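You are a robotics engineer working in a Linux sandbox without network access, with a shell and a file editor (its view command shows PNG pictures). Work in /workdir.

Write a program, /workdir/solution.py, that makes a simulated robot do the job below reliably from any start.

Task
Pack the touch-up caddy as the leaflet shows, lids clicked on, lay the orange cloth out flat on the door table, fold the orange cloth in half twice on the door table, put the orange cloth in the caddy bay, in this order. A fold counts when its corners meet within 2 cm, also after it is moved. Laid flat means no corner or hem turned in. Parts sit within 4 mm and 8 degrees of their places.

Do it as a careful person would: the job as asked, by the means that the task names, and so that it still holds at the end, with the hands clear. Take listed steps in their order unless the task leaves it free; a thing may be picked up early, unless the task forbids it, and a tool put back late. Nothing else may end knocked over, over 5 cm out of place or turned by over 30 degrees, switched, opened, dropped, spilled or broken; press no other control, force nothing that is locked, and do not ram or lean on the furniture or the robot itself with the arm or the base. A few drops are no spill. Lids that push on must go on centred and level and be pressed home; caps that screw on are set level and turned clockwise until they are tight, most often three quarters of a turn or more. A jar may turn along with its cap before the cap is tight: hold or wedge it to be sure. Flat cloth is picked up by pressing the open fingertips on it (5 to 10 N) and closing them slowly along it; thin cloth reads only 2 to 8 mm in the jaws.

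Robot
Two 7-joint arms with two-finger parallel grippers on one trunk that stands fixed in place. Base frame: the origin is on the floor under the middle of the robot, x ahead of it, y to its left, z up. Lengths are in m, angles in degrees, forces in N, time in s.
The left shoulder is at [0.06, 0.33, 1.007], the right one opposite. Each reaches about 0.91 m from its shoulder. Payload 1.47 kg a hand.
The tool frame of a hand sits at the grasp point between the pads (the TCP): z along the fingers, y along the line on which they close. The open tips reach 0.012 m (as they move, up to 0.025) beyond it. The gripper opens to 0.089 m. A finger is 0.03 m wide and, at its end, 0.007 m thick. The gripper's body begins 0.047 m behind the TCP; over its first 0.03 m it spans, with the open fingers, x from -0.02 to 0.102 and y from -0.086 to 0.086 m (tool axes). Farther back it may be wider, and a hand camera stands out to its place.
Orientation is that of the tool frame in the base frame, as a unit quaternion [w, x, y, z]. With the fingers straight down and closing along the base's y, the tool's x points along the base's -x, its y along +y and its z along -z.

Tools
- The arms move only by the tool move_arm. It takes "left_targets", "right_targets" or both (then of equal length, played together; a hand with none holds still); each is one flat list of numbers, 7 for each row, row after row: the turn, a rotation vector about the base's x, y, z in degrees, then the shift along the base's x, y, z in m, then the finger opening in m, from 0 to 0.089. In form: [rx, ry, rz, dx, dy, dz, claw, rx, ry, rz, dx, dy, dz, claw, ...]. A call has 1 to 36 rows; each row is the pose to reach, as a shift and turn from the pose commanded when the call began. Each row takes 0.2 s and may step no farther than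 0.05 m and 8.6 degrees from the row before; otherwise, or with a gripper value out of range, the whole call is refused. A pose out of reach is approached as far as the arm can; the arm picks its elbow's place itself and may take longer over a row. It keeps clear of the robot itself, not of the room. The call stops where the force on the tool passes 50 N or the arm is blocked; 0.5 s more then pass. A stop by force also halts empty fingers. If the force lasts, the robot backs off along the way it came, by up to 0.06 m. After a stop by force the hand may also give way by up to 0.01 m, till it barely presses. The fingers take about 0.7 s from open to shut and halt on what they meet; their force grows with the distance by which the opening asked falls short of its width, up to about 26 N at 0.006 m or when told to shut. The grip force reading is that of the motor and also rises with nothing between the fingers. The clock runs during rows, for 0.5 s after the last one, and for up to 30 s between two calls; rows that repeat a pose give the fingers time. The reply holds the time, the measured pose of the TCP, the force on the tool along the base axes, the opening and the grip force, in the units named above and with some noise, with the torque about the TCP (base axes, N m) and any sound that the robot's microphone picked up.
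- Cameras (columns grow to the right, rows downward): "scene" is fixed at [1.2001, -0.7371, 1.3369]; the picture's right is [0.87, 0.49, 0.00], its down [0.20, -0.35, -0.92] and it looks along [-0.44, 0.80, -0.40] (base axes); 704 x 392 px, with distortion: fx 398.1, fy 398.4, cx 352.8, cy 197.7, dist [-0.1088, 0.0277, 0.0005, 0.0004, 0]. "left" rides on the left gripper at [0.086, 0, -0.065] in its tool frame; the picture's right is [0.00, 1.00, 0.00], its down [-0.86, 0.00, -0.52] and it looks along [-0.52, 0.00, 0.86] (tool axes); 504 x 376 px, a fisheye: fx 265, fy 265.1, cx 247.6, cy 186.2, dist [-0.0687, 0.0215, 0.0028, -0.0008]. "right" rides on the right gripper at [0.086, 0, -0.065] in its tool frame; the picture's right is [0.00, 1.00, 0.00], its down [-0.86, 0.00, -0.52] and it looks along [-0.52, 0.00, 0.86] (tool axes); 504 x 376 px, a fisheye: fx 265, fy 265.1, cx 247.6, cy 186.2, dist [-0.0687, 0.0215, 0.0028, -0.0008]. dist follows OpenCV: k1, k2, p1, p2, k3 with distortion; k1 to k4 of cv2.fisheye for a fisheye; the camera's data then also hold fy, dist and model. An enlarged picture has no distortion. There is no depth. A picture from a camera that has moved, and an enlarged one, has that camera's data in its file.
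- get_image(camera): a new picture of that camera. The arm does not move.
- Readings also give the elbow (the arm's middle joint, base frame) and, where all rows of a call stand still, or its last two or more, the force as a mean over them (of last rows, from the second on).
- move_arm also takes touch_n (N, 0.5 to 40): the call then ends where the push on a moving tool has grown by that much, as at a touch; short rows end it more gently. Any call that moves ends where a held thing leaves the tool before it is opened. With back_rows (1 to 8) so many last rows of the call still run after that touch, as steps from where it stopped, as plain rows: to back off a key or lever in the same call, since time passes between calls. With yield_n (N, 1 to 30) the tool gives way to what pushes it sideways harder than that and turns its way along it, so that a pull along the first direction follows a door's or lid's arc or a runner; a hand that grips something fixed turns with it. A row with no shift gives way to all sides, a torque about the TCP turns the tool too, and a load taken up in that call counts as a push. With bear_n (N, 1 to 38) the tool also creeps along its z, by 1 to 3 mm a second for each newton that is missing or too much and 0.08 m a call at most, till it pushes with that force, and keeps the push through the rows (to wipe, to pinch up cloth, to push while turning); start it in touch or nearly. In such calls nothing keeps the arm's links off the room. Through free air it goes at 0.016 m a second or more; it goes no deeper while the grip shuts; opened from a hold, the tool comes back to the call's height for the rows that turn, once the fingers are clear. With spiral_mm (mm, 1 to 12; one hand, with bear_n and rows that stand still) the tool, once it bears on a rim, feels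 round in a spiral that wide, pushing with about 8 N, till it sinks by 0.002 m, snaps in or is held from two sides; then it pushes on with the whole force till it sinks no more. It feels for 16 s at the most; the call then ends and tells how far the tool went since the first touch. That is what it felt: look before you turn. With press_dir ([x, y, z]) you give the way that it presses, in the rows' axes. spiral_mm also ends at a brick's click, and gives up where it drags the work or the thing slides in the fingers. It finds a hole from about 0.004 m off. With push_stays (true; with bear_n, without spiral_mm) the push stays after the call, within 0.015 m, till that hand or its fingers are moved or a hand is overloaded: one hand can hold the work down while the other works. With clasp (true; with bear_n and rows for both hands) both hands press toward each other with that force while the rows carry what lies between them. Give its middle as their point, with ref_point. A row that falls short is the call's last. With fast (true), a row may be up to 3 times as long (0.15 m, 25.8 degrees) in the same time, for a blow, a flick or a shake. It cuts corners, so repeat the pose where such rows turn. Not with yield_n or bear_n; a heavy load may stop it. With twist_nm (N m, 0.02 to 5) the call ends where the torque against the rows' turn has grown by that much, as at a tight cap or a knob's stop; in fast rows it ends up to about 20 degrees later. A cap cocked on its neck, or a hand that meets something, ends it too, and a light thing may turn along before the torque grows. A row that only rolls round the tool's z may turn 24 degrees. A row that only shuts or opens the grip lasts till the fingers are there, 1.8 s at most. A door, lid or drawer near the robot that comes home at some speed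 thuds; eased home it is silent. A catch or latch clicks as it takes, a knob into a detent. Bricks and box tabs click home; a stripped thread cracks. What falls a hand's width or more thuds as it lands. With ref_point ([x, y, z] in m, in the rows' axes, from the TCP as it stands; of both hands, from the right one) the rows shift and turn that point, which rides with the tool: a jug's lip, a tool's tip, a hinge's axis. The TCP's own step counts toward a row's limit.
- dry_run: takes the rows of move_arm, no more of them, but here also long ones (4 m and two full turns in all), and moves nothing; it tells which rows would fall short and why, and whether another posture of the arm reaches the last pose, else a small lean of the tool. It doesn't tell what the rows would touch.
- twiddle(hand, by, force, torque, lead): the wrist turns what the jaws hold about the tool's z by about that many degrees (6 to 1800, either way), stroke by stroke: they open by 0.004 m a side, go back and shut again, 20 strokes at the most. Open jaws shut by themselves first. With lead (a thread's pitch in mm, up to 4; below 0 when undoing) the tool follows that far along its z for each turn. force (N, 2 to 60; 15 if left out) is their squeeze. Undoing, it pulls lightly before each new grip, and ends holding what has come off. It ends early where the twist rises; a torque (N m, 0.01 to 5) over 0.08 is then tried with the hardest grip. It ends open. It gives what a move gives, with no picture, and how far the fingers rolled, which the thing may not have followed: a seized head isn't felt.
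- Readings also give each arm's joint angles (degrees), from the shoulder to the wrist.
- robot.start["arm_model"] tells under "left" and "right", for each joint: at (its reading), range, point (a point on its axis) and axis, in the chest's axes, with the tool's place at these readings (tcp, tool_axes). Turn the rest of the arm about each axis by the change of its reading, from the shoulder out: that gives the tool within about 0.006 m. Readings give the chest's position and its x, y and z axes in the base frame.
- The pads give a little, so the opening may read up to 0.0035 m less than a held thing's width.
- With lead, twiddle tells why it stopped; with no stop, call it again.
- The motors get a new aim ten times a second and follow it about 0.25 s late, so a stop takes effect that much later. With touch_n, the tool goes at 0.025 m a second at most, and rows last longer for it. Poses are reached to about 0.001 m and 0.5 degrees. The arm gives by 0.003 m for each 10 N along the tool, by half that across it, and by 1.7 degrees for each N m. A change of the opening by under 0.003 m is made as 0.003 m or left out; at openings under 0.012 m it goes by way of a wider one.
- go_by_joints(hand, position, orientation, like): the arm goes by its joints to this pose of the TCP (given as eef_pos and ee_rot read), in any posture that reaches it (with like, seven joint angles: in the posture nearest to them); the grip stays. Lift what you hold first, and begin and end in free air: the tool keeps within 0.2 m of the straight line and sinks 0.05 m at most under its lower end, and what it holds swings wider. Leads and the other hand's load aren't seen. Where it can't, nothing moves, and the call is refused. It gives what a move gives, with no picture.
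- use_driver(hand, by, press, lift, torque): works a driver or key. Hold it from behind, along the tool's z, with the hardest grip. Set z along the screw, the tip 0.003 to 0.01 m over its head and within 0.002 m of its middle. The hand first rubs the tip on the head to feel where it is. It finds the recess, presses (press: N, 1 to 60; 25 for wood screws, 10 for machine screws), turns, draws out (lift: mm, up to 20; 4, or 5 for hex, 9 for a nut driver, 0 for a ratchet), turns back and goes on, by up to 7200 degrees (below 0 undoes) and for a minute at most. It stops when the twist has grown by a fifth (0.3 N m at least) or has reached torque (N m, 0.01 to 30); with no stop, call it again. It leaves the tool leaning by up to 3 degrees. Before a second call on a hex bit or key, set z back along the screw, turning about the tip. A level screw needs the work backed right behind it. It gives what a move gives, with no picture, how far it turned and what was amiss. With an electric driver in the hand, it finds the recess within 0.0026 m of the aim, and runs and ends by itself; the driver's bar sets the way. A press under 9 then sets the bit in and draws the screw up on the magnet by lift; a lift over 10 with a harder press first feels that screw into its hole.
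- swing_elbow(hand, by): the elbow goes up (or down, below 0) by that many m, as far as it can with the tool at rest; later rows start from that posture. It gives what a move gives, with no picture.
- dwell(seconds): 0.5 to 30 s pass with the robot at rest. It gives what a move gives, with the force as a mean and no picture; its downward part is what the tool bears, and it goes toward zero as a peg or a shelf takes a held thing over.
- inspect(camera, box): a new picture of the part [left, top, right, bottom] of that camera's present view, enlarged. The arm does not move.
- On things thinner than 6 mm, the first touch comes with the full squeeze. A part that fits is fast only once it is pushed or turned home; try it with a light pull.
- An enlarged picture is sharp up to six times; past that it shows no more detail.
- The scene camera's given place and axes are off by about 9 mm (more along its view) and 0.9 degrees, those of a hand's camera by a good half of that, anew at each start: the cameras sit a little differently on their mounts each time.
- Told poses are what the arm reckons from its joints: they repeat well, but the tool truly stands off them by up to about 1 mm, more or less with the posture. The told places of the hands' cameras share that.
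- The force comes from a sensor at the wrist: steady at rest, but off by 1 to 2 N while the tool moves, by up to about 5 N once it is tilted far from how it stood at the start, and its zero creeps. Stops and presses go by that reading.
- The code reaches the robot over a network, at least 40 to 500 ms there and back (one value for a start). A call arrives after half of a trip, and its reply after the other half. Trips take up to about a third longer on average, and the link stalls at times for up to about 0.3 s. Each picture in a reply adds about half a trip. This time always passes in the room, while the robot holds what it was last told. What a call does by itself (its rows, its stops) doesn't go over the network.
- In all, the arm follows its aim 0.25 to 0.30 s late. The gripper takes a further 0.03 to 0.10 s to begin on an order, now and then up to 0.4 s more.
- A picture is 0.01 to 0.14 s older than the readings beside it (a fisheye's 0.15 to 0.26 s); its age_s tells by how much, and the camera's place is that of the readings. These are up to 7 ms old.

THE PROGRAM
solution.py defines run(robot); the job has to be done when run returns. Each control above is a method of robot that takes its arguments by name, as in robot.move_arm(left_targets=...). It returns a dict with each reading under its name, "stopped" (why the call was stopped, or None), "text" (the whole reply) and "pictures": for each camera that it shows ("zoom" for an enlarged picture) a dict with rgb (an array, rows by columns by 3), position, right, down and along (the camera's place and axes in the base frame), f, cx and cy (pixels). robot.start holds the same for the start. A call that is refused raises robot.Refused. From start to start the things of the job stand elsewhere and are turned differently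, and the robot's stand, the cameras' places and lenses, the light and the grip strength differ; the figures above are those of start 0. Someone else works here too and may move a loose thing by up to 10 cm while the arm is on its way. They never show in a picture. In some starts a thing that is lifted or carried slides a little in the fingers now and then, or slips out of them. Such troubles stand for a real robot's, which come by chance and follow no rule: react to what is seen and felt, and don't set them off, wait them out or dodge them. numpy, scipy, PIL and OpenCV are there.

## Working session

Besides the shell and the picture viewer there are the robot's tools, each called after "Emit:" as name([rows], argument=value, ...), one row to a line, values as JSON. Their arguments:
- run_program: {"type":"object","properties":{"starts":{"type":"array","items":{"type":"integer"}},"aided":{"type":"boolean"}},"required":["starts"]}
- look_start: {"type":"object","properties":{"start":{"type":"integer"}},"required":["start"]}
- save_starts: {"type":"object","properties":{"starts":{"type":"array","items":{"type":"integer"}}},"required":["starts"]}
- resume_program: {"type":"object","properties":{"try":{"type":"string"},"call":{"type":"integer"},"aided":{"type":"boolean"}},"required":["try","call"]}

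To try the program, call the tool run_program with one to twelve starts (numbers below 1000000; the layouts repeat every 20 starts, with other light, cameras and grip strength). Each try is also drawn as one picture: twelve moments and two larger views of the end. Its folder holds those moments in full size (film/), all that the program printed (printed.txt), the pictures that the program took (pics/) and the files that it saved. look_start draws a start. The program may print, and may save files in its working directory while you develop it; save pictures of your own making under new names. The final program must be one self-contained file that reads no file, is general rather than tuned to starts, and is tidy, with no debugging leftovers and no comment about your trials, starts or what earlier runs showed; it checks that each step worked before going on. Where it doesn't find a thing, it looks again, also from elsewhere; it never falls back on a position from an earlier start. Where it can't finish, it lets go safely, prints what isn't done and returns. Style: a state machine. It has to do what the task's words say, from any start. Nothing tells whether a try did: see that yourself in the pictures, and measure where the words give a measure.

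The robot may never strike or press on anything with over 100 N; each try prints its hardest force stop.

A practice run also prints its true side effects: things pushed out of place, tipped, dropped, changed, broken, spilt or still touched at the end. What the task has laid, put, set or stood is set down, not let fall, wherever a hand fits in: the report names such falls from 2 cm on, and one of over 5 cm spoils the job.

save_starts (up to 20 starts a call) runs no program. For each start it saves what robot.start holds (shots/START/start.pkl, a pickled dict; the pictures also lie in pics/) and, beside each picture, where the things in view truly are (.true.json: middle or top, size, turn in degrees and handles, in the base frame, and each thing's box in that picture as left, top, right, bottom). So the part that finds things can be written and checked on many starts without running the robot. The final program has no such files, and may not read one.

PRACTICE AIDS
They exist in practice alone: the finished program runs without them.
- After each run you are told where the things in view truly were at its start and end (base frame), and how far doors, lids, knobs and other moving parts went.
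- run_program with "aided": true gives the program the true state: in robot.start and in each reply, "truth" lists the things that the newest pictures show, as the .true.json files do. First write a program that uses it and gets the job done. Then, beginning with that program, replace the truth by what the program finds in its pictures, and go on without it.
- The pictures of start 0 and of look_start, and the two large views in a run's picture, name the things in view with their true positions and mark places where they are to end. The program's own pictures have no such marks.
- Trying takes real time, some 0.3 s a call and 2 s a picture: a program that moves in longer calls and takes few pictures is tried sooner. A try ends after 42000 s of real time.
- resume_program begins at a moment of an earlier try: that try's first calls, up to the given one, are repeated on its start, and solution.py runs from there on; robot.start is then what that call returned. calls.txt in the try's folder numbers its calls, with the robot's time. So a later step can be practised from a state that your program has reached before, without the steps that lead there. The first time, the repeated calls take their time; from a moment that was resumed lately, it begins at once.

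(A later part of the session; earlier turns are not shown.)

```bash
cd /workdir; cat src/c_parts.py src/d_stand.py src/e_cloth.py
```

```text
# ---------------------------------------------------------------- the parts

# The least and the greatest tints of each shade, against those of the bare wood.
SHADES = {'white': ((-0.22, -0.3, 0.15), (-0.14, -0.21, 0.9)), 'sage': ((-0.46, 0.0, -0.3), (-0.33, 0.08, 0.25)),
          'walnut': ((0.15, -0.03, -0.9), (0.28, 0.18, -0.35)), 'black': ((-0.22, -0.32, -1.8), (-0.11, -0.19, -0.35))}
PAINTS = 'white', 'sage', 'walnut'


@dataclass(frozen=True)
class Kind:
    name: str
    length: float
    width: float
    height: float
    grip: float      # height of the fingertips over the part's foot
    mouth: float     # z of the foot as it enters its seat
    entered: float   # z of the foot when it is surely in
    home: float      # z of the foot when it is home

    @property
    def round(self):
        return self.length == self.width

    def rims(self):
        return circle(0, self.width / 2, 36) if self.round else rectangle(np.zeros(2), [self.width / 2, self.length / 2])

    def depth(self, xy):
        """How far points of the part's own frame lie inside its outline."""
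        if self.round:
            return self.width / 2 - np.linalg.norm(xy, axis=-1)
        return (np.array([self.width, self.length]) / 2 - abs(xy)).min(-1)


STICK = Kind('stick', 0.048, 0.014, 0.014, 0.0045, RACK_TOP, 0.902, 0.898)
JAR = Kind('jar', 0.035, 0.035, 0.043, 0.0215, RACK_TOP, 0.896, BAY_FLOOR)
LID = Kind('lid', 0.037, 0.037, 0.012, 0.002, 0.928, 0.925, 0.920)
MARKER = Kind('marker', 0.015, 0.015, 0.072, 0.053, RACK_TOP, 0.896, BAY_FLOOR)
JAR_NECK = circle(0, 0.0163, 36)


@dataclass(eq=False)
class Part:
    kind: Kind
    colour: str
    pose: np.ndarray
    foot: float

    @property
    def top(self):
        return self.foot + self.kind.height

    def cloud(self):
        rim = self.kind.rims()[:, :2]
        if not self.kind.round:
            rim = np.vstack([rim, np.array([(a, b) for a in (-0.5, 0.5) for b in (-0.5, 0.5)]) * [self.kind.width, self.kind.length]])
        return np.vstack([at(placed(self.pose, rim), z) for z in np.arange(self.top, self.foot, -0.005)])


def ground(rack, xy):
    """Height of what a loose part stands on."""
    x, y = own(rack, xy)
    if abs(y) > 0.116 or not -0.23 < x < 0.06:
        return TABLE
    return BAY_FLOOR if x < -0.025 else RACK_TOP


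def wood_tint(view, rack):
    spots = np.array([[(x, y) for x in np.linspace(-0.22, 0.05, 40)] for y in np.linspace(-0.14, 0.14, 40)])
    colours = view.colours(at(placed(rack, spots), BAY_FLOOR)).reshape(-1, 3)
    return np.median(tints(colours[colours[:, 0] > 30]), 0)


def likeness(rgb, wood, colour):
    """From 0 to 1: how well pixels match a shade."""
    tint = tints(rgb) - wood
    miss = (tint - np.clip(tint, *SHADES[colour])) / (0.07, 0.1, 0.25)
    return 1 / (1 + (miss ** 2).sum(-1) ** 2).astype(np.float32)


def spot_part(view, wood, kind, colour, centre, half, z, known=()):
    """Pose of the best match for the top of such a part, at height z within the patch and not on a known part, or None."""
    plan = Map(view, centre, np.add(half, 0.032), z, 0.002)
    like = likeness(plan.rgb, wood, colour)
    if kind is JAR:
        white = likeness(plan.rgb, wood, 'white')
        like = (like >= np.max([likeness(plan.rgb, wood, paint) for paint in PAINTS], 0)).astype(np.float32)
    free = (abs(plan.grid - centre[:2]) < half).all(-1)
    pixels = view.pixels(at(plan.grid, z))
    for part in known:
        free &= part.kind.depth(own(part.pose, view.points(pixels, part.top))) < -0.003
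    offsets = -plan.cell * np.moveaxis(np.indices((33, 33)) - 16, 0, -1)

    def mean(image, area):
        return cv2.filter2D(image, -1, area.astype(np.float32) / area.sum())

    best = 0.52, None
    for yaw in [0] if kind.round else range(-90, 90, 6):
        depth = kind.depth(turned(offsets, -yaw))
        around = abs(depth + 0.004) < 0.002
        if kind is JAR:
            score = np.minimum(mean(like, depth > 0.01), mean(white, abs(depth - 0.0027) < 0.001)) - 0.7 * mean(white, around)
        else:
            score = mean(like, depth > 0.001) - mean(like, around)
        score = np.where(free, score, 0)
        if score.max() > best[0]:
            best = score.max(), np.array([*plan.grid.reshape(-1, 2)[score.argmax()], yaw])
    spot_part.score = best[0]  #dbg
    return best[1]


def measure_part(view, mount, part):
    """Exact pose of a part from a view straight above it."""
    return fit_rims([view.picture], mount, JAR_NECK if part.kind is JAR else part.kind.rims(), part.pose, part.top, (0.003, 0.0015))[0]


def read_strips(view, wood, rack):
    """The paint that the colour strip of each column asks for."""
    spots = np.array([[(STRIP_X, y + d) for d in np.linspace(-0.015, 0.015, 9)] for y in COLUMNS])
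    colours = view.colours(at(placed(rack, spots), RACK_TOP))
    return max(permutations(PAINTS), key=lambda paints: sum(likeness(c, wood, paint).mean() for c, paint in zip(colours, paints)))


# ---------------------------------------------------------------- how to take a part

@dataclass
class Transfer:
    part: Part
    turn: float       # of the tool against the part
    tilt: float
    shift: float      # of the fingers along the tool's x
    span: float       # of the part between the fingers
    take_yaw: float = 0.0   # of the tool
    leave_yaw: float = 0.0
    room: float = -1.0
    merit: float = -np.inf

    @property
    def opening(self):
        return self.span + (0.014 if self.part.kind.round else 0.007)

    def hand(self, xy, foot, yaw):
        R = tool(yaw, self.tilt)
        tips = at(xy[:2] + self.shift * along(yaw), foot + self.part.kind.grip + HALF_FINGER * R[2, 0])
        return tips - tip_length(self.span) * R[:, 2], R


def caddy_cloud(rack):
    walls = [BAY_MIDDLE + (BAY_HALF + grown) * np.array(side) for grown in (0, 0.006)
             for s in np.linspace(-1, 1, 60) for side in ((s, -1), (s, 1), (-1, s), (1, s))]
    walls += [(x, y) for x in np.arange(-0.025, 0.061, 0.003) for y in (-0.116, 0.116)]
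    walls += [(0.06, y) for y in np.arange(-0.116, 0.116, 0.003)]
    return np.vstack([at(placed(rack, walls), z) for z in (RACK_TOP, RACK_TOP - 0.008)])


def near(cloud, xy, radius):
    return np.vstack([cloud[np.linalg.norm(cloud[:, :2] - xy[:2], axis=1) < radius], np.zeros(3)])


def plan_transfer(arm, part, goal, cloud):
    """The grasp that has room around the fingers and lets the arm reach both the part and its goal (x, y, yaw)."""
    kind, cloud = part.kind, near(cloud, part.pose, 0.16)
    best = Transfer(part, 0, 0, 0, 0)

    def yaws(way, pose, foot):
        options = np.arange(-75.0, 106, 15) if kind.round else [wrap(pose[2] + way.turn, 180) + k for k in (0, 180)]
        return [yaw for yaw in options if -75 <= yaw <= 115 and arm.reaches(*way.hand(pose, foot, yaw))]

    for turn, span in [(0, kind.length)] if kind.round else [(0, kind.length), (90, kind.width)]:
        for tilt, shift in product(range(0, 40, 3), [0.0] if kind.round else np.arange(-0.012, 0.0181, 0.003)):
            way = Transfer(part, turn, tilt, shift, span)
            cost = 0.06 * abs(shift - (0 if kind.round else 0.0003 * tilt)) + 3e-5 * tilt
            enough = 0.006 if kind.round else 0.002
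            leave_yaws = yaws(way, goal, kind.home) if enough - cost > best.merit else []
            for yaw in yaws(way, part.pose, part.foot) if leave_yaws else []:
                room = clearance(*way.hand(part.pose, part.foot, yaw), way.opening, cloud)
                merit = min(room, enough) - cost - 5e-6 * abs(yaw - 10)
                if merit > best.merit:
                    best = Transfer(part, turn, tilt, shift, span, yaw, min(leave_yaws, key=lambda y: abs(y - 10)), room, merit)
    return best


def plan_nudge(arm, part, goal, cloud):
    """How to slide a hemmed-in part under the shut fingertips to where it can be taken: (hand pose, shift), or None."""
    cloud = near(cloud, part.pose, 0.19)
    presses = []
    for yaw, offset in product(range(-45, 91, 15), product((-0.005, 0, 0.005), repeat=2)):
        lean = arm.least_tilt(part.pose[:2] + 0.02 * along(yaw), part.top, yaw)
        if lean < 36:
            spot = part.pose[:2] + offset + min(0.0015 * lean, HALF_FINGER - 0.002) * along(yaw)
            pose = tip_pose(spot, part.top, yaw, lean, 0)
            presses.append((min(clearance(*pose, 0, cloud), 0.002) - 0.1 * np.linalg.norm(offset) - 3e-5 * lean, pose))
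    pose = max(presses, key=lambda press: press[0])[1] if presses else None
    low = cloud[cloud[:, 2] > part.foot]
    for distance in (0.015, 0.03) if presses else ():
        choices = []
        for shift in distance * along(np.arange(0, 360, 30)):
            depths = [part.kind.depth(own(part.pose, low[:, :2] - s * shift)).max(initial=-1) for s in (0, 0.5, 1)]
            if max(depths[1:]) < min(depths[0], -0.004) + 0.001 and arm.reaches(pose[0] + at(shift, 0), pose[1]):
                way = plan_transfer(arm, Part(part.kind, part.colour, part.pose + at(shift, 0), part.foot), goal, cloud)
                choices.append((way.merit - 0.1 * depths[2], way.room, shift))
        if choices and max(choices, key=lambda choice: choice[0])[1] > 0.002:
            return pose, at(max(choices, key=lambda choice: choice[0])[2], 0)
    return None


# ---------------------------------------------------------------- the leaflet's stand

# In the stand's own frame x runs away from the robot; the board leans toward the robot, over the base plate.
STAND_HALF = np.array([0.0965, 0.21])
BOARD = np.array([(0.0965, -0.21, TABLE + 0.003), (0.0965, 0.21, TABLE + 0.003), (-0.048, 0.21, TABLE + 0.265), (-0.048, -0.21, TABLE + 0.265)])
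PLATE = np.array([(0.0, 0.21, TABLE), (-0.0965, 0.21, TABLE), (-0.0965, -0.21, TABLE), (0.0, -0.21, TABLE)])
GUSSET = np.array([-0.058, -0.126])


def spot_stand(view, wood, corners, centre, half):
    """Pose of the stand, by the white edges that run through these of its corners, or None."""
    tint = tints(cv2.GaussianBlur(view.picture['rgb'].astype(np.float32), (0, 0), 0.7)) - wood
    white = np.clip(-(tint[..., 0] + tint[..., 1]) / 0.3, 0, 1) * (tint[..., 2] > -0.7) * (tint[..., 0] > -0.4)
    white = np.pad(white, 1)
    edges = list(zip(corners, corners[1:]))
    spots = np.vstack([a + np.linspace(0.08, 0.92, 10)[:, None] * (b - a) for a, b in edges])
    inward = np.repeat([unit(corners.mean(0) - (a + b) / 2) for a, b in edges], 10, 0)
    pose, yaws, score = np.array([*centre, 0.0]), np.arange(-24, 25, 4.0), 0.0
    for cell, reach in ((0.01, 0.012), (0.002, 0.004)):
        places = pose[:2] + np.array(list(product(*(np.arange(-h, h, cell) for h in half))))
        scores = []
        for yaw in yaws:
            inside, outside = [np.clip(view.pixels(at(places[:, None] + turned(rim[:, :2], yaw), rim[:, 2])) + 1.5, 0, np.array(white.shape[::-1]) - 1).astype(int)
                               for rim in (spots + reach * inward, spots - reach * inward)]
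            scores.append((white[inside[..., 1], inside[..., 0]] - white[outside[..., 1], outside[..., 0]]).mean(1))
        turn, place = np.unravel_index(np.argmax(scores), np.shape(scores))
        pose, score = np.array([*places[place], yaws[turn]]), max(score, np.max(scores))
        half, yaws = (0.02, 0.02), pose[2] + np.arange(-4, 4.1, 0.5)
    spot_stand.score = score  #dbg
    return pose if score > 0.45 else None


def stand_cloud(pose):
    """Points of the stand's board, base plate and gussets."""
    rise, side = np.mgrid[0:1:28j, -1:1:31j].reshape(2, -1, 1)
    board = BOARD[0] + rise * (BOARD[3] - BOARD[0]) + (side + 1) * (0, STAND_HALF[1], 0)
    plate = at(np.hstack([2 * rise - 1, side]) * STAND_HALF, TABLE + 0.004)
    gussets = np.hstack([-0.085 + 0.065 * rise, np.sign(side + 0.01) * GUSSET[1], TABLE + 0.21 * rise])
    points = np.vstack([board, plate, gussets])
    return at(placed(pose, points), points[:, 2])


def gusset_hold(pose, back=0.0):
    """Pose of the right hand at the gusset on its side, or that far back from it."""
    R = tool(pose[2], 60)
    return at(placed(pose, GUSSET), TABLE + 0.06) - back * R[:, 2], R


# ---------------------------------------------------------------- the cloth as it is seen

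SIDE = 0.31


@dataclass
class Tip:
    index: int          # on the rim
    xy: np.ndarray
    inward: np.ndarray
    angle: float


def cloth_mask(plan, wood):
    """The largest orange patch on the table."""
    tint = tints(cv2.GaussianBlur(plan.rgb, (0, 0), 0.8)) - wood
    orange = plan.seen & (tint[..., 0] > 0.18) & (tint[..., 2] > -1.2) & (plan.grid[..., 0] > TABLE_NEAR) & (plan.grid[..., 0] < TABLE_FAR - 0.02)
    orange = cv2.morphologyEx(orange.astype(np.uint8), cv2.MORPH_CLOSE, np.ones((3, 3), np.uint8))
    contours = sorted(cv2.findContours(orange, cv2.RETR_EXTERNAL, cv2.CHAIN_APPROX_NONE)[0], key=cv2.contourArea)
    return cv2.drawContours(np.zeros_like(orange), contours[-1:], -1, 1, -1)


class Outline:
    """The cloth's silhouette: its rim, anticlockwise in steps of a millimetre, the tips that stand out of it and the four sides that fit it."""

    def __init__(self, plan, mask):
        self.plan = plan  #dbg
        self.share = mask.sum() * plan.cell ** 2 / SIDE ** 2
        self.middle = plan.grid[mask > 0].mean(0)
        contour = max(cv2.findContours(mask, cv2.RETR_EXTERNAL, cv2.CHAIN_APPROX_NONE)[0], key=len)
        rim = gaussian_filter1d(plan.xy(contour[:, 0]), 1.0, axis=0, mode='wrap')
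        rim = rim if cross(rim, np.roll(rim, -1, 0)).sum() > 0 else rim[::-1]
        rim = np.vstack([rim, rim[:1]])
        run = np.r_[0, np.cumsum(length(np.diff(rim, axis=0)))]
        self.rim = np.stack([np.interp(np.arange(0, run[-1], 0.001), run, axis) for axis in rim.T], 1)
        self.tips = self.find_tips()
        self.corners = self.fit_corners()
        self.sides = length(self.corners - np.roll(self.corners, 1, 0))
        self.gaps = np.array([max(-self.depth(corner), 0) for corner in self.corners])

    def find_tips(self):
        def bend(span):
            back, ahead = (unit(np.roll(self.rim, k, 0) - self.rim) for k in (span, -span))
            return np.degrees(np.arctan2(cross(ahead, back), (ahead * back).sum(1))) % 360, unit(ahead + back)

        (wide, inward), (close, _) = bend(25), bend(8)
        angles, tips = (wide + close) / 2, []
        while angles.min() < 145 or not tips:
            i = angles.argmin()
            tips.append(Tip(i, self.rim[i], inward[i], angles[i]))
            angles[np.arange(i - 20, i + 21) % len(angles)] = 180
        return tips

    def fit_corners(self):
        box = cv2.boxPoints(cv2.minAreaRect(self.rim.astype(np.float32))).astype(float)
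        box = box if cross(box[1] - box[0], box[2] - box[1]) > 0 else box[::-1]
        lines = []
        for a, b in zip(box, np.roll(box, -1, 0)):
            run, depth = (self.rim - a) @ (b - a) / length(b - a) ** 2, cross(unit(b - a), self.rim - a)
            side = self.rim[(abs(run - 0.5) < 0.36) & (depth < 0.3 * length(box - np.roll(box, 1, 0)).min())]
            lines.append(cv2.fitLine((side if len(side) > 30 else np.array([a, b])) * 1e3, cv2.DIST_HUBER, 0, 0.01, 0.01).reshape(2, 2) / 1e3)
        crossings = [p + u * cross(q - p, v) / cross(u, v) if abs(cross(u, v)) > 0.7 else corner for corner, (u, p), (v, q) in zip(box, np.roll(lines, 1, 0), lines)]
        return np.array(crossings, float)

    def depth(self, xy):
        """How far a spot lies inside the rim."""
        return cv2.pointPolygonTest((self.rim * 1e3).astype(np.float32), tuple(xy * 1e3), True) / 1e3

    def nearest(self, spots):
        return self.rim[length(np.asarray(spots)[:, None] - self.rim).argmin(1)]

    def midline(self, toward):
        """The middle of the side that faces a direction, and that of the opposite side."""
        middles = self.nearest((self.corners + np.roll(self.corners, -1, 0)) / 2)
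        first = (middles @ along(toward)).argmax()
        return middles[first], middles[first - 2]

    def ends(self):
        """The two points of the rim that lie farthest apart."""
        rim = self.rim[::3]
        apart = length(rim[:, None] - rim)
        return rim[list(np.unravel_index(apart.argmax(), apart.shape))]

    def hems(self):
        """(doubt, a, b) for all stretches of the rim that could be a whole hem from corner a to corner b."""
        for a, b in permutations(self.tips, 2):
            stretch = np.roll(self.rim, -a.index, 0)[:(b.index - a.index) % len(self.rim) + 1]
            span, way = length(b.xy - a.xy), unit(b.xy - a.xy)
            if 0.22 < span < SIDE + 0.02 and len(stretch) < 360:
                sharper, blunter = sorted((a.angle, b.angle))
                bow = abs(cross(way, stretch - a.xy)).max()
                yield abs(span - 0.3) / 0.025 + bow / 0.015 + max(sharper - 100, 0) / 5 + max(blunter - 105, 0) / 20 + 0.8 * abs(way[0]), a.xy, b.xy


# ---------------------------------------------------------------- how to pinch the cloth

ONE_LAYER, ALL_LAYERS = 0.042, 0.07   # openings: an inner layer slips out of a narrow pinch and stays in a wide one
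HOLDING = 0.0007                      # least opening with cloth between the shut fingers


@dataclass
class Pinch:
    arm: Arm
    xy: np.ndarray
    floor: float
    yaw: float
    tilt: float
    opening: float
    inward: np.ndarray   # the finger on this side keeps its place while the other one closes on it; zero: both move

    @property
    def held(self):
        """Where the fingers meet."""
        closing = along(self.yaw + 90)
        return self.xy + self.opening / 2 * closing * np.sign(closing @ self.inward)

    def pose(self, height, claw):
        xy = self.held + (self.xy - self.held) * claw / self.opening
        return (*tip_pose(xy, self.floor + height, self.yaw, self.tilt, claw), claw)


def plan_pinch(arm, xy, floor, yaws, opening, inward, cloud):
    """The pinch at the first of the yaws that the arm reaches fairly upright and clear of the points, or None."""
    choices = []
    for rank, yaw in enumerate(yaws):
        pinch = Pinch(arm, xy, floor, yaw, 0.0, opening, np.asarray(inward))
        pinch.tilt = max(arm.least_tilt(spot, floor, yaw) for spot in (xy, pinch.held))
        if pinch.tilt <= 32 and clearance(*pinch.pose(0, opening), near(cloud, xy, 0.2)) > 0.003:
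            choices.append((rank + max(pinch.tilt - 16, 0) / 4, pinch))
    return min(choices, key=lambda choice: choice[0])[1] if choices and xy[0] > TABLE_NEAR + 0.006 else None


def around(yaw, most):
    """Angles that stray ever farther from a yaw, to both sides."""
    return yaw + np.array(sorted(range(-most, most + 1, 15), key=abs))
```

```bash
cd /workdir; cat src/f_pack.py src/h_job.py src/z_dbg.py dev/x4.py; tail -15 runs/014_start4/calls.txt
```

```text
# ---------------------------------------------------------------- the job, as states that each return the next one

@dataclass(eq=False)
class Seat:
    kind: Kind
    colour: str
    spot: np.ndarray   # in the rack's frame
    tries: int = 0
    filled: bool = False


class Packing:
    """The states that find the caddy and pack it."""

    PECKS = np.vstack([np.zeros((1, 2)), 0.0008 * along([90, 270, 0, 180]), 0.0014 * along([45, 225, 135, 315])])

    def __init__(self, job):
        self.job, self.rig, self.eye, self.arm = job, job.rig, job.eye, job.rig.left
        self.seat = self.way = self.held = None
        self.seats, self.loose = [], []
        self.vain_looks = 0

    def goal(self, seat):
        return np.array([*placed(self.job.rack, seat.spot), self.job.rack[2]])

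    def seated(self):
        return [Part(s.kind, s.colour, self.goal(s), s.kind.home) for s in self.seats if s.filled]

    def obstacles(self, but=None):
        return np.vstack([caddy_cloud(self.job.rack)] + [part.cloud() for part in self.seated() + self.loose if part is not but])

    def look_down(self, xy, half, z, yaw=10.0):
        """A close view from straight above a spot."""
        self.rig.go(self.arm, (at(self.arm.p, max(self.arm.p[2], 1.0)), None), (*self.eye.pose(at(xy, 1.11), yaw, 28), 0.07), still=1)
        return self.eye.look(xy, half, z)

    def refit_rack(self, view, reaches):
        rack, _, agreeing = fit_rims([view.picture], self.eye.mount, RACK_RIMS, self.job.rack, RACK_TOP, reaches)
        dbg('   rack', (rack - self.job.rack) * [1e3, 1e3, 1], round(agreeing, 2))  #dbg
        if agreeing > 0.4:
            self.job.rack = rack
        return agreeing > 0.4

    def find_caddy(self):
        for y in (0.6, 0.35, 0.75, 0.1):
            self.rig.go(self.arm, self.eye.pose([0.55, y, 1.33], 0, 28), still=1)
            view = self.eye.look((0.62, y), (0.2, 0.3))
            self.job.rack = spot_rack(view, (0.62, y), (0.22, 0.35))
            if self.job.rack is not None and self.calibrate(view):
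                return self.survey_parts
        raise Trouble('the caddy was not found')

    def calibrate(self, far_view):
        """Finds the camera's mount and the rack's pose from views at several turns, and lists the seats."""
        pictures = [far_view.picture]
        for y, yaw in ((0.06, 0), (0.0, 75), (0.0, -40), (-0.06, 0)):
            self.rig.go(self.arm, self.eye.pose(at(placed(self.job.rack, (0.02, y)), 1.11), self.job.rack[2] + yaw, 25), still=2)
            pictures.append(self.eye.look(placed(self.job.rack, (0.018, 0)), (0.05, 0.12), RACK_TOP).picture)
        rack, mount, agreeing = fit_rims(pictures, np.zeros(6), RACK_RIMS, self.job.rack, RACK_TOP, (0.008, 0.005, 0.003, 0.0015, 0.001), True)
        dbg('rack', rack, mount, agreeing)  #dbg
        if agreeing < 0.7:
            return False
        self.job.rack, self.eye.mount = rack, mount
        view = View(far_view.picture, mount)
        self.job.wood = wood_tint(view, rack)
        columns = list(zip(read_strips(view, self.job.wood, rack), COLUMNS))
        self.seats = ([Seat(STICK, paint, np.array([SLOT_X, y])) for paint, y in columns] + [Seat(JAR, paint, np.array([0, y])) for paint, y in columns]
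                      + [Seat(LID, 'black', np.array([0, y])) for y in COLUMNS] + [Seat(MARKER, 'walnut', np.array([0, MARKER_Y]))])
        return True

    def survey_parts(self):
        """Lists the loose parts in and around the caddy; each look that misses a part is made from another side."""
        side = (0.0, 0.12, -0.12)[self.vain_looks % 3]
        middle = placed(self.job.rack, (-0.09, side))
        self.rig.go(self.arm, (at(self.arm.p, max(self.arm.p[2], 1.02)), None), (*self.eye.pose(at(middle - (0.02, 0), 1.29), 0, 25), WIDE), still=1)
        view = self.eye.look(middle, 0.2)
        rough = spot_rack(view, middle, 0.25) if not self.refit_rack(view, (0.003, 0.0015)) else None
        if rough is not None:
            self.job.rack = rough
            self.refit_rack(view, (0.004, 0.002))
        marks = [Part(STICK, '', at(placed(self.job.rack, (STRIP_X, y)), self.job.rack[2]), RACK_TOP - STICK.height) for y in COLUMNS]
        marks += [Part(MARKER, '', at(placed(self.job.rack, (0, MARKER_Y)), 0), RACK_TOP - MARKER.height)] + self.seated()
        self.loose = []
        for seat in sorted((s for s in self.seats if not s.filled), key=lambda s: -s.kind.width):
            z = BAY_FLOOR + seat.kind.height
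            pose = spot_part(view, self.job.wood, seat.kind, seat.colour, middle, 0.2, z, marks + self.loose)
            if pose is not None:
                foot = ground(self.job.rack, pose)
                pose[:2] = view.points(view.pixels(at(pose, z)), foot + seat.kind.height)
                self.loose.append(Part(seat.kind, seat.colour, pose, foot))
        dbg('loose', [(p.kind.name, p.colour, np.round(p.pose, 3).tolist()) for p in self.loose])  #dbg
        self.seat = None
        return self.check_rack

    def check_rack(self):
        """Measures the rack from close by, and sees whether the part just let go sits in its seat."""
        seat = self.seat
        view = self.look_down(self.goal(seat) if seat else placed(self.job.rack, (0.02, 0)), (0.07, 0.19), RACK_TOP)
        steady = self.refit_rack(view, (0.002, 0.001))
        if seat:
            top = seat.kind.home + seat.kind.height
            view = self.eye.look(self.goal(seat), 0.045, top)
            pose = spot_part(view, self.job.wood, seat.kind, seat.colour, self.goal(seat), 0.006, top)
            if pose is not None:
                pose = measure_part(view, self.eye.mount, Part(seat.kind, seat.colour, pose, seat.kind.home))
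                dbg('   seated', (own(self.job.rack, pose) - seat.spot) * 1e3, wrap(pose[2] - self.job.rack[2], 180))  #dbg
                straight = seat.kind.round or abs(wrap(pose[2] - self.job.rack[2], 180)) < 4
                seat.filled = straight and length(own(self.job.rack, pose) - seat.spot) < 0.004
            if not (seat.filled and steady):
                return self.survey_parts
        return self.choose_part

    def choose_part(self):
        """Of the leaflet's present step, takes the part that is easiest to get at."""
        waiting = [s for s in self.seats if not s.filled]
        if not waiting:
            return self.job.standing.note_place
        step = [s for s in waiting if s.kind is waiting[0].kind and s.tries < 6]
        if not step:
            raise Trouble(f'the {waiting[0].colour} {waiting[0].kind.name} could not be packed')
        choices = [(plan_transfer(self.arm, part, self.goal(seat), self.obstacles(part)), seat)
                   for seat in step for part in self.loose if part.kind is seat.kind and part.colour == seat.colour]
        if not choices:
            self.vain_looks += 1
            step[0].tries += 2
            return self.survey_parts
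        self.way, self.seat = max(choices, key=lambda choice: choice[0].merit)
        self.seat.tries += 1
        return self.take_part

    def take_part(self):
        rig, arm, part = self.rig, self.arm, self.way.part
        dbg('==', part.kind.name, part.colour, rig.reply['time_s'])  #dbg
        view = self.look_down(part.pose, 0.05, part.top, self.way.take_yaw)
        pose = spot_part(view, self.job.wood, part.kind, part.colour, part.pose, 0.008, part.top)
        if pose is None:
            dbg('   GONE')  #dbg
            return self.survey_parts
        part.pose = pose
        part.pose = measure_part(view, self.eye.mount, part)
        self.way = way = plan_transfer(arm, part, self.goal(self.seat), self.obstacles(part))
        dbg('   at', part.pose, 'room %.4f' % way.room, way.turn, way.tilt, round(way.shift, 3), way.take_yaw, true_near(self.eye.truth, part.pose))  #dbg
        if way.room < 0.001:
            return self.nudge_part
        p, R = way.hand(part.pose, part.foot, way.take_yaw)
        over = p + (part.kind.height - part.kind.grip + 0.008) * UP
        rig.go(arm, (at(p, max(over[2], 0.995)), R, way.opening), (over, R))
        blocked = rig.go(arm, (p, R), step=0.005, touch_n=4) or arm.p[2] > p[2] + 0.002
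        if not blocked:
            rig.go(arm, (None, None, way.span - 0.008))
        dbg('   held', blocked, arm.width, (arm.p - p) * 1e3, arm.force)  #dbg
        if blocked or abs(arm.width - way.span) > 0.002:
            rig.go(arm, (None, None, way.opening), (arm.p + 0.03 * UP, None))
            return self.survey_parts
        self.held = (at(part.pose, part.foot) - arm.p) @ arm.R * (1, 0, 1), arm.R
        return self.seat_part

    def holding(self, xy, z, yaw):
        """Hand pose that has the held part's foot there."""
        foot, taken = self.held
        R = Rot.from_euler('z', yaw - 90 - heading(taken[:, 1]), degrees=True).as_matrix() @ taken
        return at(xy, z) - R @ foot, R

    def foot(self):
        return self.arm.p + self.arm.R @ self.held[0]

    def carry(self, xy, z, yaw):
        """Takes the held part to just over a spot, no higher than the things on the way ask for. False if it was lost."""
        start, cloud = self.foot(), self.obstacles(self.way.part)
        passed = np.vstack([near(cloud, spot, 0.05) for spot in np.linspace(start[:2], xy[:2], 10)])
        high = max(passed[:, 2].max(), z, start[2]) + 0.011
        stopped = self.rig.go(self.arm, (self.arm.p + (high - start[2]) * UP, None), self.holding(xy, high, yaw), self.holding(xy, z + 0.011, yaw), step=0.035)
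        if stopped: dbg('   CARRY', stopped, self.arm.width)  #dbg
        return not stopped and abs(self.arm.width - self.way.span) < 0.002

    def seat_part(self):
        """Lowers the part into its seat; where it lands on the rim, it is lifted and tried a little aside."""
        rig, arm, kind, goal = self.rig, self.arm, self.seat.kind, self.goal(self.seat)
        if not self.carry(goal, kind.mouth, self.way.leave_yaw):
            return self.put_back
        bottom = kind.mouth - 0.004 if kind is STICK else kind.home
        for peck in self.PECKS:
            aim = goal[:2] + turned(peck, goal[2])
            rig.go(arm, (arm.p + at(aim, kind.mouth + 0.002) - self.foot(), None), step=0.005, touch_n=3)
            rig.go(arm, (arm.p + at(aim, bottom) - self.foot(), None), step=0.004, touch_n=3)
            dbg('   peck', peck * 1e3, (self.foot() - at(aim, kind.mouth)) * 1e3, arm.width, heard(rig))  #dbg
            if abs(arm.width - self.way.span) > 0.002:
                break
            if self.foot()[2] < kind.entered:
                self.loose.remove(self.way.part)
                return self.press_lid if kind is LID else self.let_go
            rig.go(arm, (arm.p + 0.002 * UP, None))
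        return self.put_back

    def press_lid(self):
        """Lets go of the lid and presses on its middle with the fingertips, harder and harder, until it snaps home."""
        rig, arm, yaw = self.rig, self.arm, self.way.leave_yaw
        goal, top = self.goal(self.seat)[:2], LID.home + LID.height
        tilt = arm.least_tilt(goal + HALF_FINGER * along(yaw), top - 0.02, yaw)
        p, R = tip_pose(goal + min(0.004 * tilt, HALF_FINGER) * along(yaw), top, yaw, tilt, 0.008)
        rig.go(arm, (None, None, self.way.opening), (None, None), (arm.p + 0.02 * UP, None))
        for force in (16, 27, 38, 38):
            rig.go(arm, (p + 0.014 * UP, R, 0.008), (p + 0.007 * UP, R), still=1)
            rig.go(arm, (None, None), still=4, bear_n=force, press_dir=[0, 0, -1])
            dbg('   thumb', force, (arm.p - p) * 1e3, arm.force, heard(rig))  #dbg
            home = 'snap' in rig.reply['text'] or 'click' in rig.reply['text']
            rig.go(arm, (arm.p + 0.045 * UP, None), step=0.015)
            dbg('   lifted', (arm.p - p) * 1e3, arm.force)  #dbg
            if home:
                break
        return self.check_rack

    def let_go(self):
        self.rig.go(self.arm, (None, None, self.way.opening), (None, None), (self.arm.p + 0.03 * UP, None))
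        return self.check_rack

    def put_back(self):
        """Sets a part that would not go in down where it came from, so that it can be taken afresh."""
        rig, arm, part = self.rig, self.arm, self.way.part
        dbg('   PUT BACK', arm.width)  #dbg
        if arm.width > self.way.span - 0.005 and self.carry(part.pose, part.foot, self.way.take_yaw):
            rig.go(arm, (arm.p - 0.016 * UP, None), step=0.004, touch_n=3)
        rig.go(arm, (None, None, self.way.opening), (None, None), (arm.p + 0.03 * UP, None))
        return self.survey_parts

    def nudge_part(self):
        """Slides a part that the fingers cannot get around into the open."""
        rig, arm, part = self.rig, self.arm, self.way.part
        nudge = plan_nudge(arm, part, self.goal(self.seat), self.obstacles(part))
        if nudge:
            (p, R), shift = nudge
            rig.go(arm, (at(p, 0.995), R, 0), (p + 0.012 * UP, R))
            rig.go(arm, (p - 0.003 * UP, R), step=0.004, touch_n=2)
            dbg('   nudge', shift, (arm.p - p) * 1e3, arm.force)  #dbg
            rig.go(arm, (arm.p + shift, None), step=0.005, bear_n=2.5, press_dir=[0, 0, -1])
            dbg('   nudged', (arm.p - p) * 1e3, arm.force)  #dbg
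            rig.go(arm, (arm.p + 0.03 * UP, None))
        return self.survey_parts


class Job:
    """What the states share, and the first and last states."""

    LEFT_POSTURE, RIGHT_POSTURE = [-30, 0, 0, 80, 15, 60, -35], [10, -30, 0, 100, 0, 70, 10]

    def __init__(self, robot):
        self.rig = Rig(robot)
        self.eye = Eye(self.rig)
        self.rack = self.wood = None   # pose of the caddy's rack; tints of its bare wood
        self.packing, self.standing, self.folding = Packing(self), Standing(self), Folding(self)

    def get_ready(self):
        """Turns both hands so that their cameras are on the far side."""
        rig, (left, right) = self.rig, self.rig.arms
        rig.move({left: [(at(left.p, 1.25), None)] * 2, right: [([0.3, right.p[1], 1.22], None), ([0.3, -0.2, 1.25], None)]})
        rig.swing(right, [0.33, -0.25, 1.2], tool(0, 30), self.RIGHT_POSTURE)
        rig.swing(left, *self.eye.pose([0.55, 0.6, 1.33], 0, 28), self.LEFT_POSTURE)
        return self.packing.find_caddy

    def give_up(self):
        """Lowers whatever the hands hold until it touches, lets go, and puts the stand back."""
        for arm in self.rig.arms:
            if arm.claw < arm.width and arm.width > HOLDING:
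                self.rig.go(arm, (at(arm.p, TABLE + 0.03), None), step=0.02, touch_n=4)
                self.rig.go(arm, (None, None, min(arm.width + 0.02, WIDE)), still=2)
            self.rig.go(arm, (arm.p - 0.08 * arm.R[:, 2], None))
        return self.standing.bring_back if self.standing.goal is not None else self.withdraw

    def withdraw(self):
        left = self.rig.left
        self.rig.go(left, (at(left.p, max(left.p[2], 1.2)), None))

    def undone(self):
        standing, folding = self.standing, self.folding
        steps = [(f'packing the {seat.colour} {seat.kind.name}', seat.filled) for seat in self.packing.seats] or [('packing the caddy', False)]
        steps += [('laying the cloth flat', folding.flat), ('folding the cloth twice', folding.folds == 2), ('putting the cloth in the bay', folding.stowed),
                  ('putting the leaflet back', standing.home is None or length(standing.pose[:2] - standing.home[:2]) < 0.04)]
        return [step for step, done in steps if not done]


def run(robot):
    job = Job(robot)
    state, after_trouble = job.get_ready, [job.give_up, job.withdraw]
    state = dbg_begin(job, state)  #dbg
    while state:
        try:
            dbg_state(job, state)  #dbg
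            state = state()
        except (Trouble, robot.Refused) as trouble:
            print('Trouble:', trouble)
            state = after_trouble.pop(0) if after_trouble else None
    undone = job.undone()
    print('Not done: ' + '; '.join(undone) if undone else 'All done.')


import builtins
from itertools import combinations
np.set_printoptions(precision=3, suppress=True, linewidth=220)
DBG = dict(n=0, stop=None)
def dbg(*a):
    with open('log.txt', 'a') as f: builtins.print(*a, file=f)
def tru(things):
    d = {}
    for t in things or []: d.setdefault(t['name'], t)
    return d
def true_near(things, xy):
    c = [t for t in things or [] if 'centre' in t and 'yaw' in t]
    t = min(c, key=lambda t: np.linalg.norm(np.array(t['centre'][:2]) - xy[:2]), default=None)
    return t and (t['centre'], t['yaw'], t.get('tilt'))
def heard(rig): return [l for l in rig.reply['text'].split('\n') if not l.startswith(('left', 'right', 'time', 'chest'))][:3]
def dbg_move(rig, tracks, first, options):
    miss = {a.side: ((a.p - t[first:first + 36][-1][0]) * 1e3).round() for a, t in tracks.items()}
    if 'touch_n' not in options and 'bear_n' not in options and (rig.reply['stopped'] or max(length(m) for m in miss.values()) > 5): dbg('  !move', rig.reply['time_s'], miss, str(heard(rig))[:400])
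def dbg_save(im, tag):
    im = np.ascontiguousarray(im); cv2.putText(im, '%s %s' % (DBG.get('k', ''), tag), (5, im.shape[0] - 8), 0, 0.7, (255, 255, 255)); cv2.imwrite('see%02d.png' % DBG['n'], im); DBG['n'] += 1
def dbg_cloth(s):
    o = s.outline; c = tru(s.eye.truth).get('orange cloth'); C = np.array(c['own_corners']) if c else np.zeros((4, 3))
    dbg('SEE', DBG['n'], DBG['state'], s.last, 't', s.rig.reply['time_s'], 'share %.3f' % o.share, 'sides', (o.sides * 1e3).round(), 'gaps', (o.gaps * 1e3).round(), c and c['lies_open'], 'd', (np.array([length(a - b) for a, b in combinations(C, 2)]) * 1e3).round(), 'z', (C[:, 2] * 1e3 - 880).round())
    im = np.clip(o.plan.rgb, 0, 255).astype(np.uint8)[..., ::-1].copy()
    for t in o.tips: cv2.putText(im, '%d' % t.angle, tuple(o.plan.cells(t.xy).astype(int).tolist()), 0, 0.4, (255, 255, 255))
    for q in C: cv2.circle(im, tuple(o.plan.cells(q).astype(int).tolist()), 2, (255, 0, 0), -1)
    big = np.full((430, 500, 3), 60, np.uint8); h, w = min(im.shape[0], 430), min(im.shape[1], 500); big[(430 - h) // 2:(430 - h) // 2 + h, (500 - w) // 2:(500 - w) // 2 + w] = im[:h, :w]
    dbg_save(big, '%s %s' % (DBG['state'][:11], s.last or ''))
def dbg_shot(s, tag, xy, half=0.19, z=0.98):
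    cam = DBG['scene']; d = (at(xy, z) - cam['position']) @ np.stack([cam['right'], cam['down'], cam['along']], 1); u = np.array([cam['cx'], cam['cy']]) + cam['f'] * d[:2] / d[2]; h = cam['f'] * half / d[2]
    try: r = s.rig.robot.inspect(camera='scene', box=[int(v) for v in (*np.clip(u - (h, 0.86 * h), 0, (660, 350)), *np.clip(u + (h, 0.86 * h), 40, (704, 392)))])
    except Exception as e: return dbg('no shot', e)
    c = tru(r.get('truth')).get('orange cloth'); dbg('SHOT', DBG['n'], tag, s.left.width, s.right.width, c and c['own_corners']); dbg_save(cv2.resize(r['pictures']['zoom']['rgb'][..., ::-1], (500, 430)), tag)
def dbg_stand(s, pose):
    t = tru(s.eye.truth).get('leaflet'); dbg('stand', pose, round(spot_stand.score, 2), t and (t['centre'], t['yaw']))
def dbg_state(job, state):
    DBG['state'] = state.__name__
    if state.__self__ is not job.packing: dbg('>', state.__name__, job.rig.reply['time_s'])
    dbg_hook(job, state)
def dbg_begin(job, state):
    robot = job.rig.robot; pics = robot.start.setdefault('pictures', {})
    for cam in ('left', 'scene'):
        if cam not in pics: pics.update(robot.get_image(camera=cam)['pictures'])
    DBG['scene'] = pics['scene']
    return dbg_first(job, state)
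def dbg_hook(job, state): pass
def dbg_first(job, state): return state
def dbg_first(job, state):
    job.wood = np.array([0.18678, 0.25541, 4.6655]); job.eye.mount = np.array([0.0020925, -0.0046335, 0.0060855, -0.0023327, -0.0030777, 0.0024285])
    job.rack = np.array([0.655, 0.68, 0]); job.standing.home = np.array([0.508, 0.084, 2]); job.standing.pose = np.array([0.921, 0.1, 0])
    job.folding.see_in_room()
    return job.folding.fold_first
def dbg_hook(job, state):
    global BAY_FLOOR
    if state.__name__ == 'stow': BAY_FLOOR = TABLE; job.rack = np.array([0.665, 0.40, 0]); job.folding.plan = lambda arm, xy, yaws, opening, inward: plan_pinch(arm, xy, TABLE, yaws, opening, inward, np.zeros((1, 3)))
    if state.__name__ in ('look_at_cloth', 'bring_back'): raise SystemExit
70 189.7 s move_arm
71 191.1 s move_arm
72 200.8 s move_arm
73 201.1 s inspect
74 204.6 s move_arm
75 205.9 s move_arm
76 206.2 s inspect
77 211.0 s move_arm
78 211.3 s inspect
79 213.0 s move_arm
80 216.3 s move_arm
81 216.6 s inspect
82 218.9 s move_arm
83 223.0 s move_arm
84 223.3 s inspect
```

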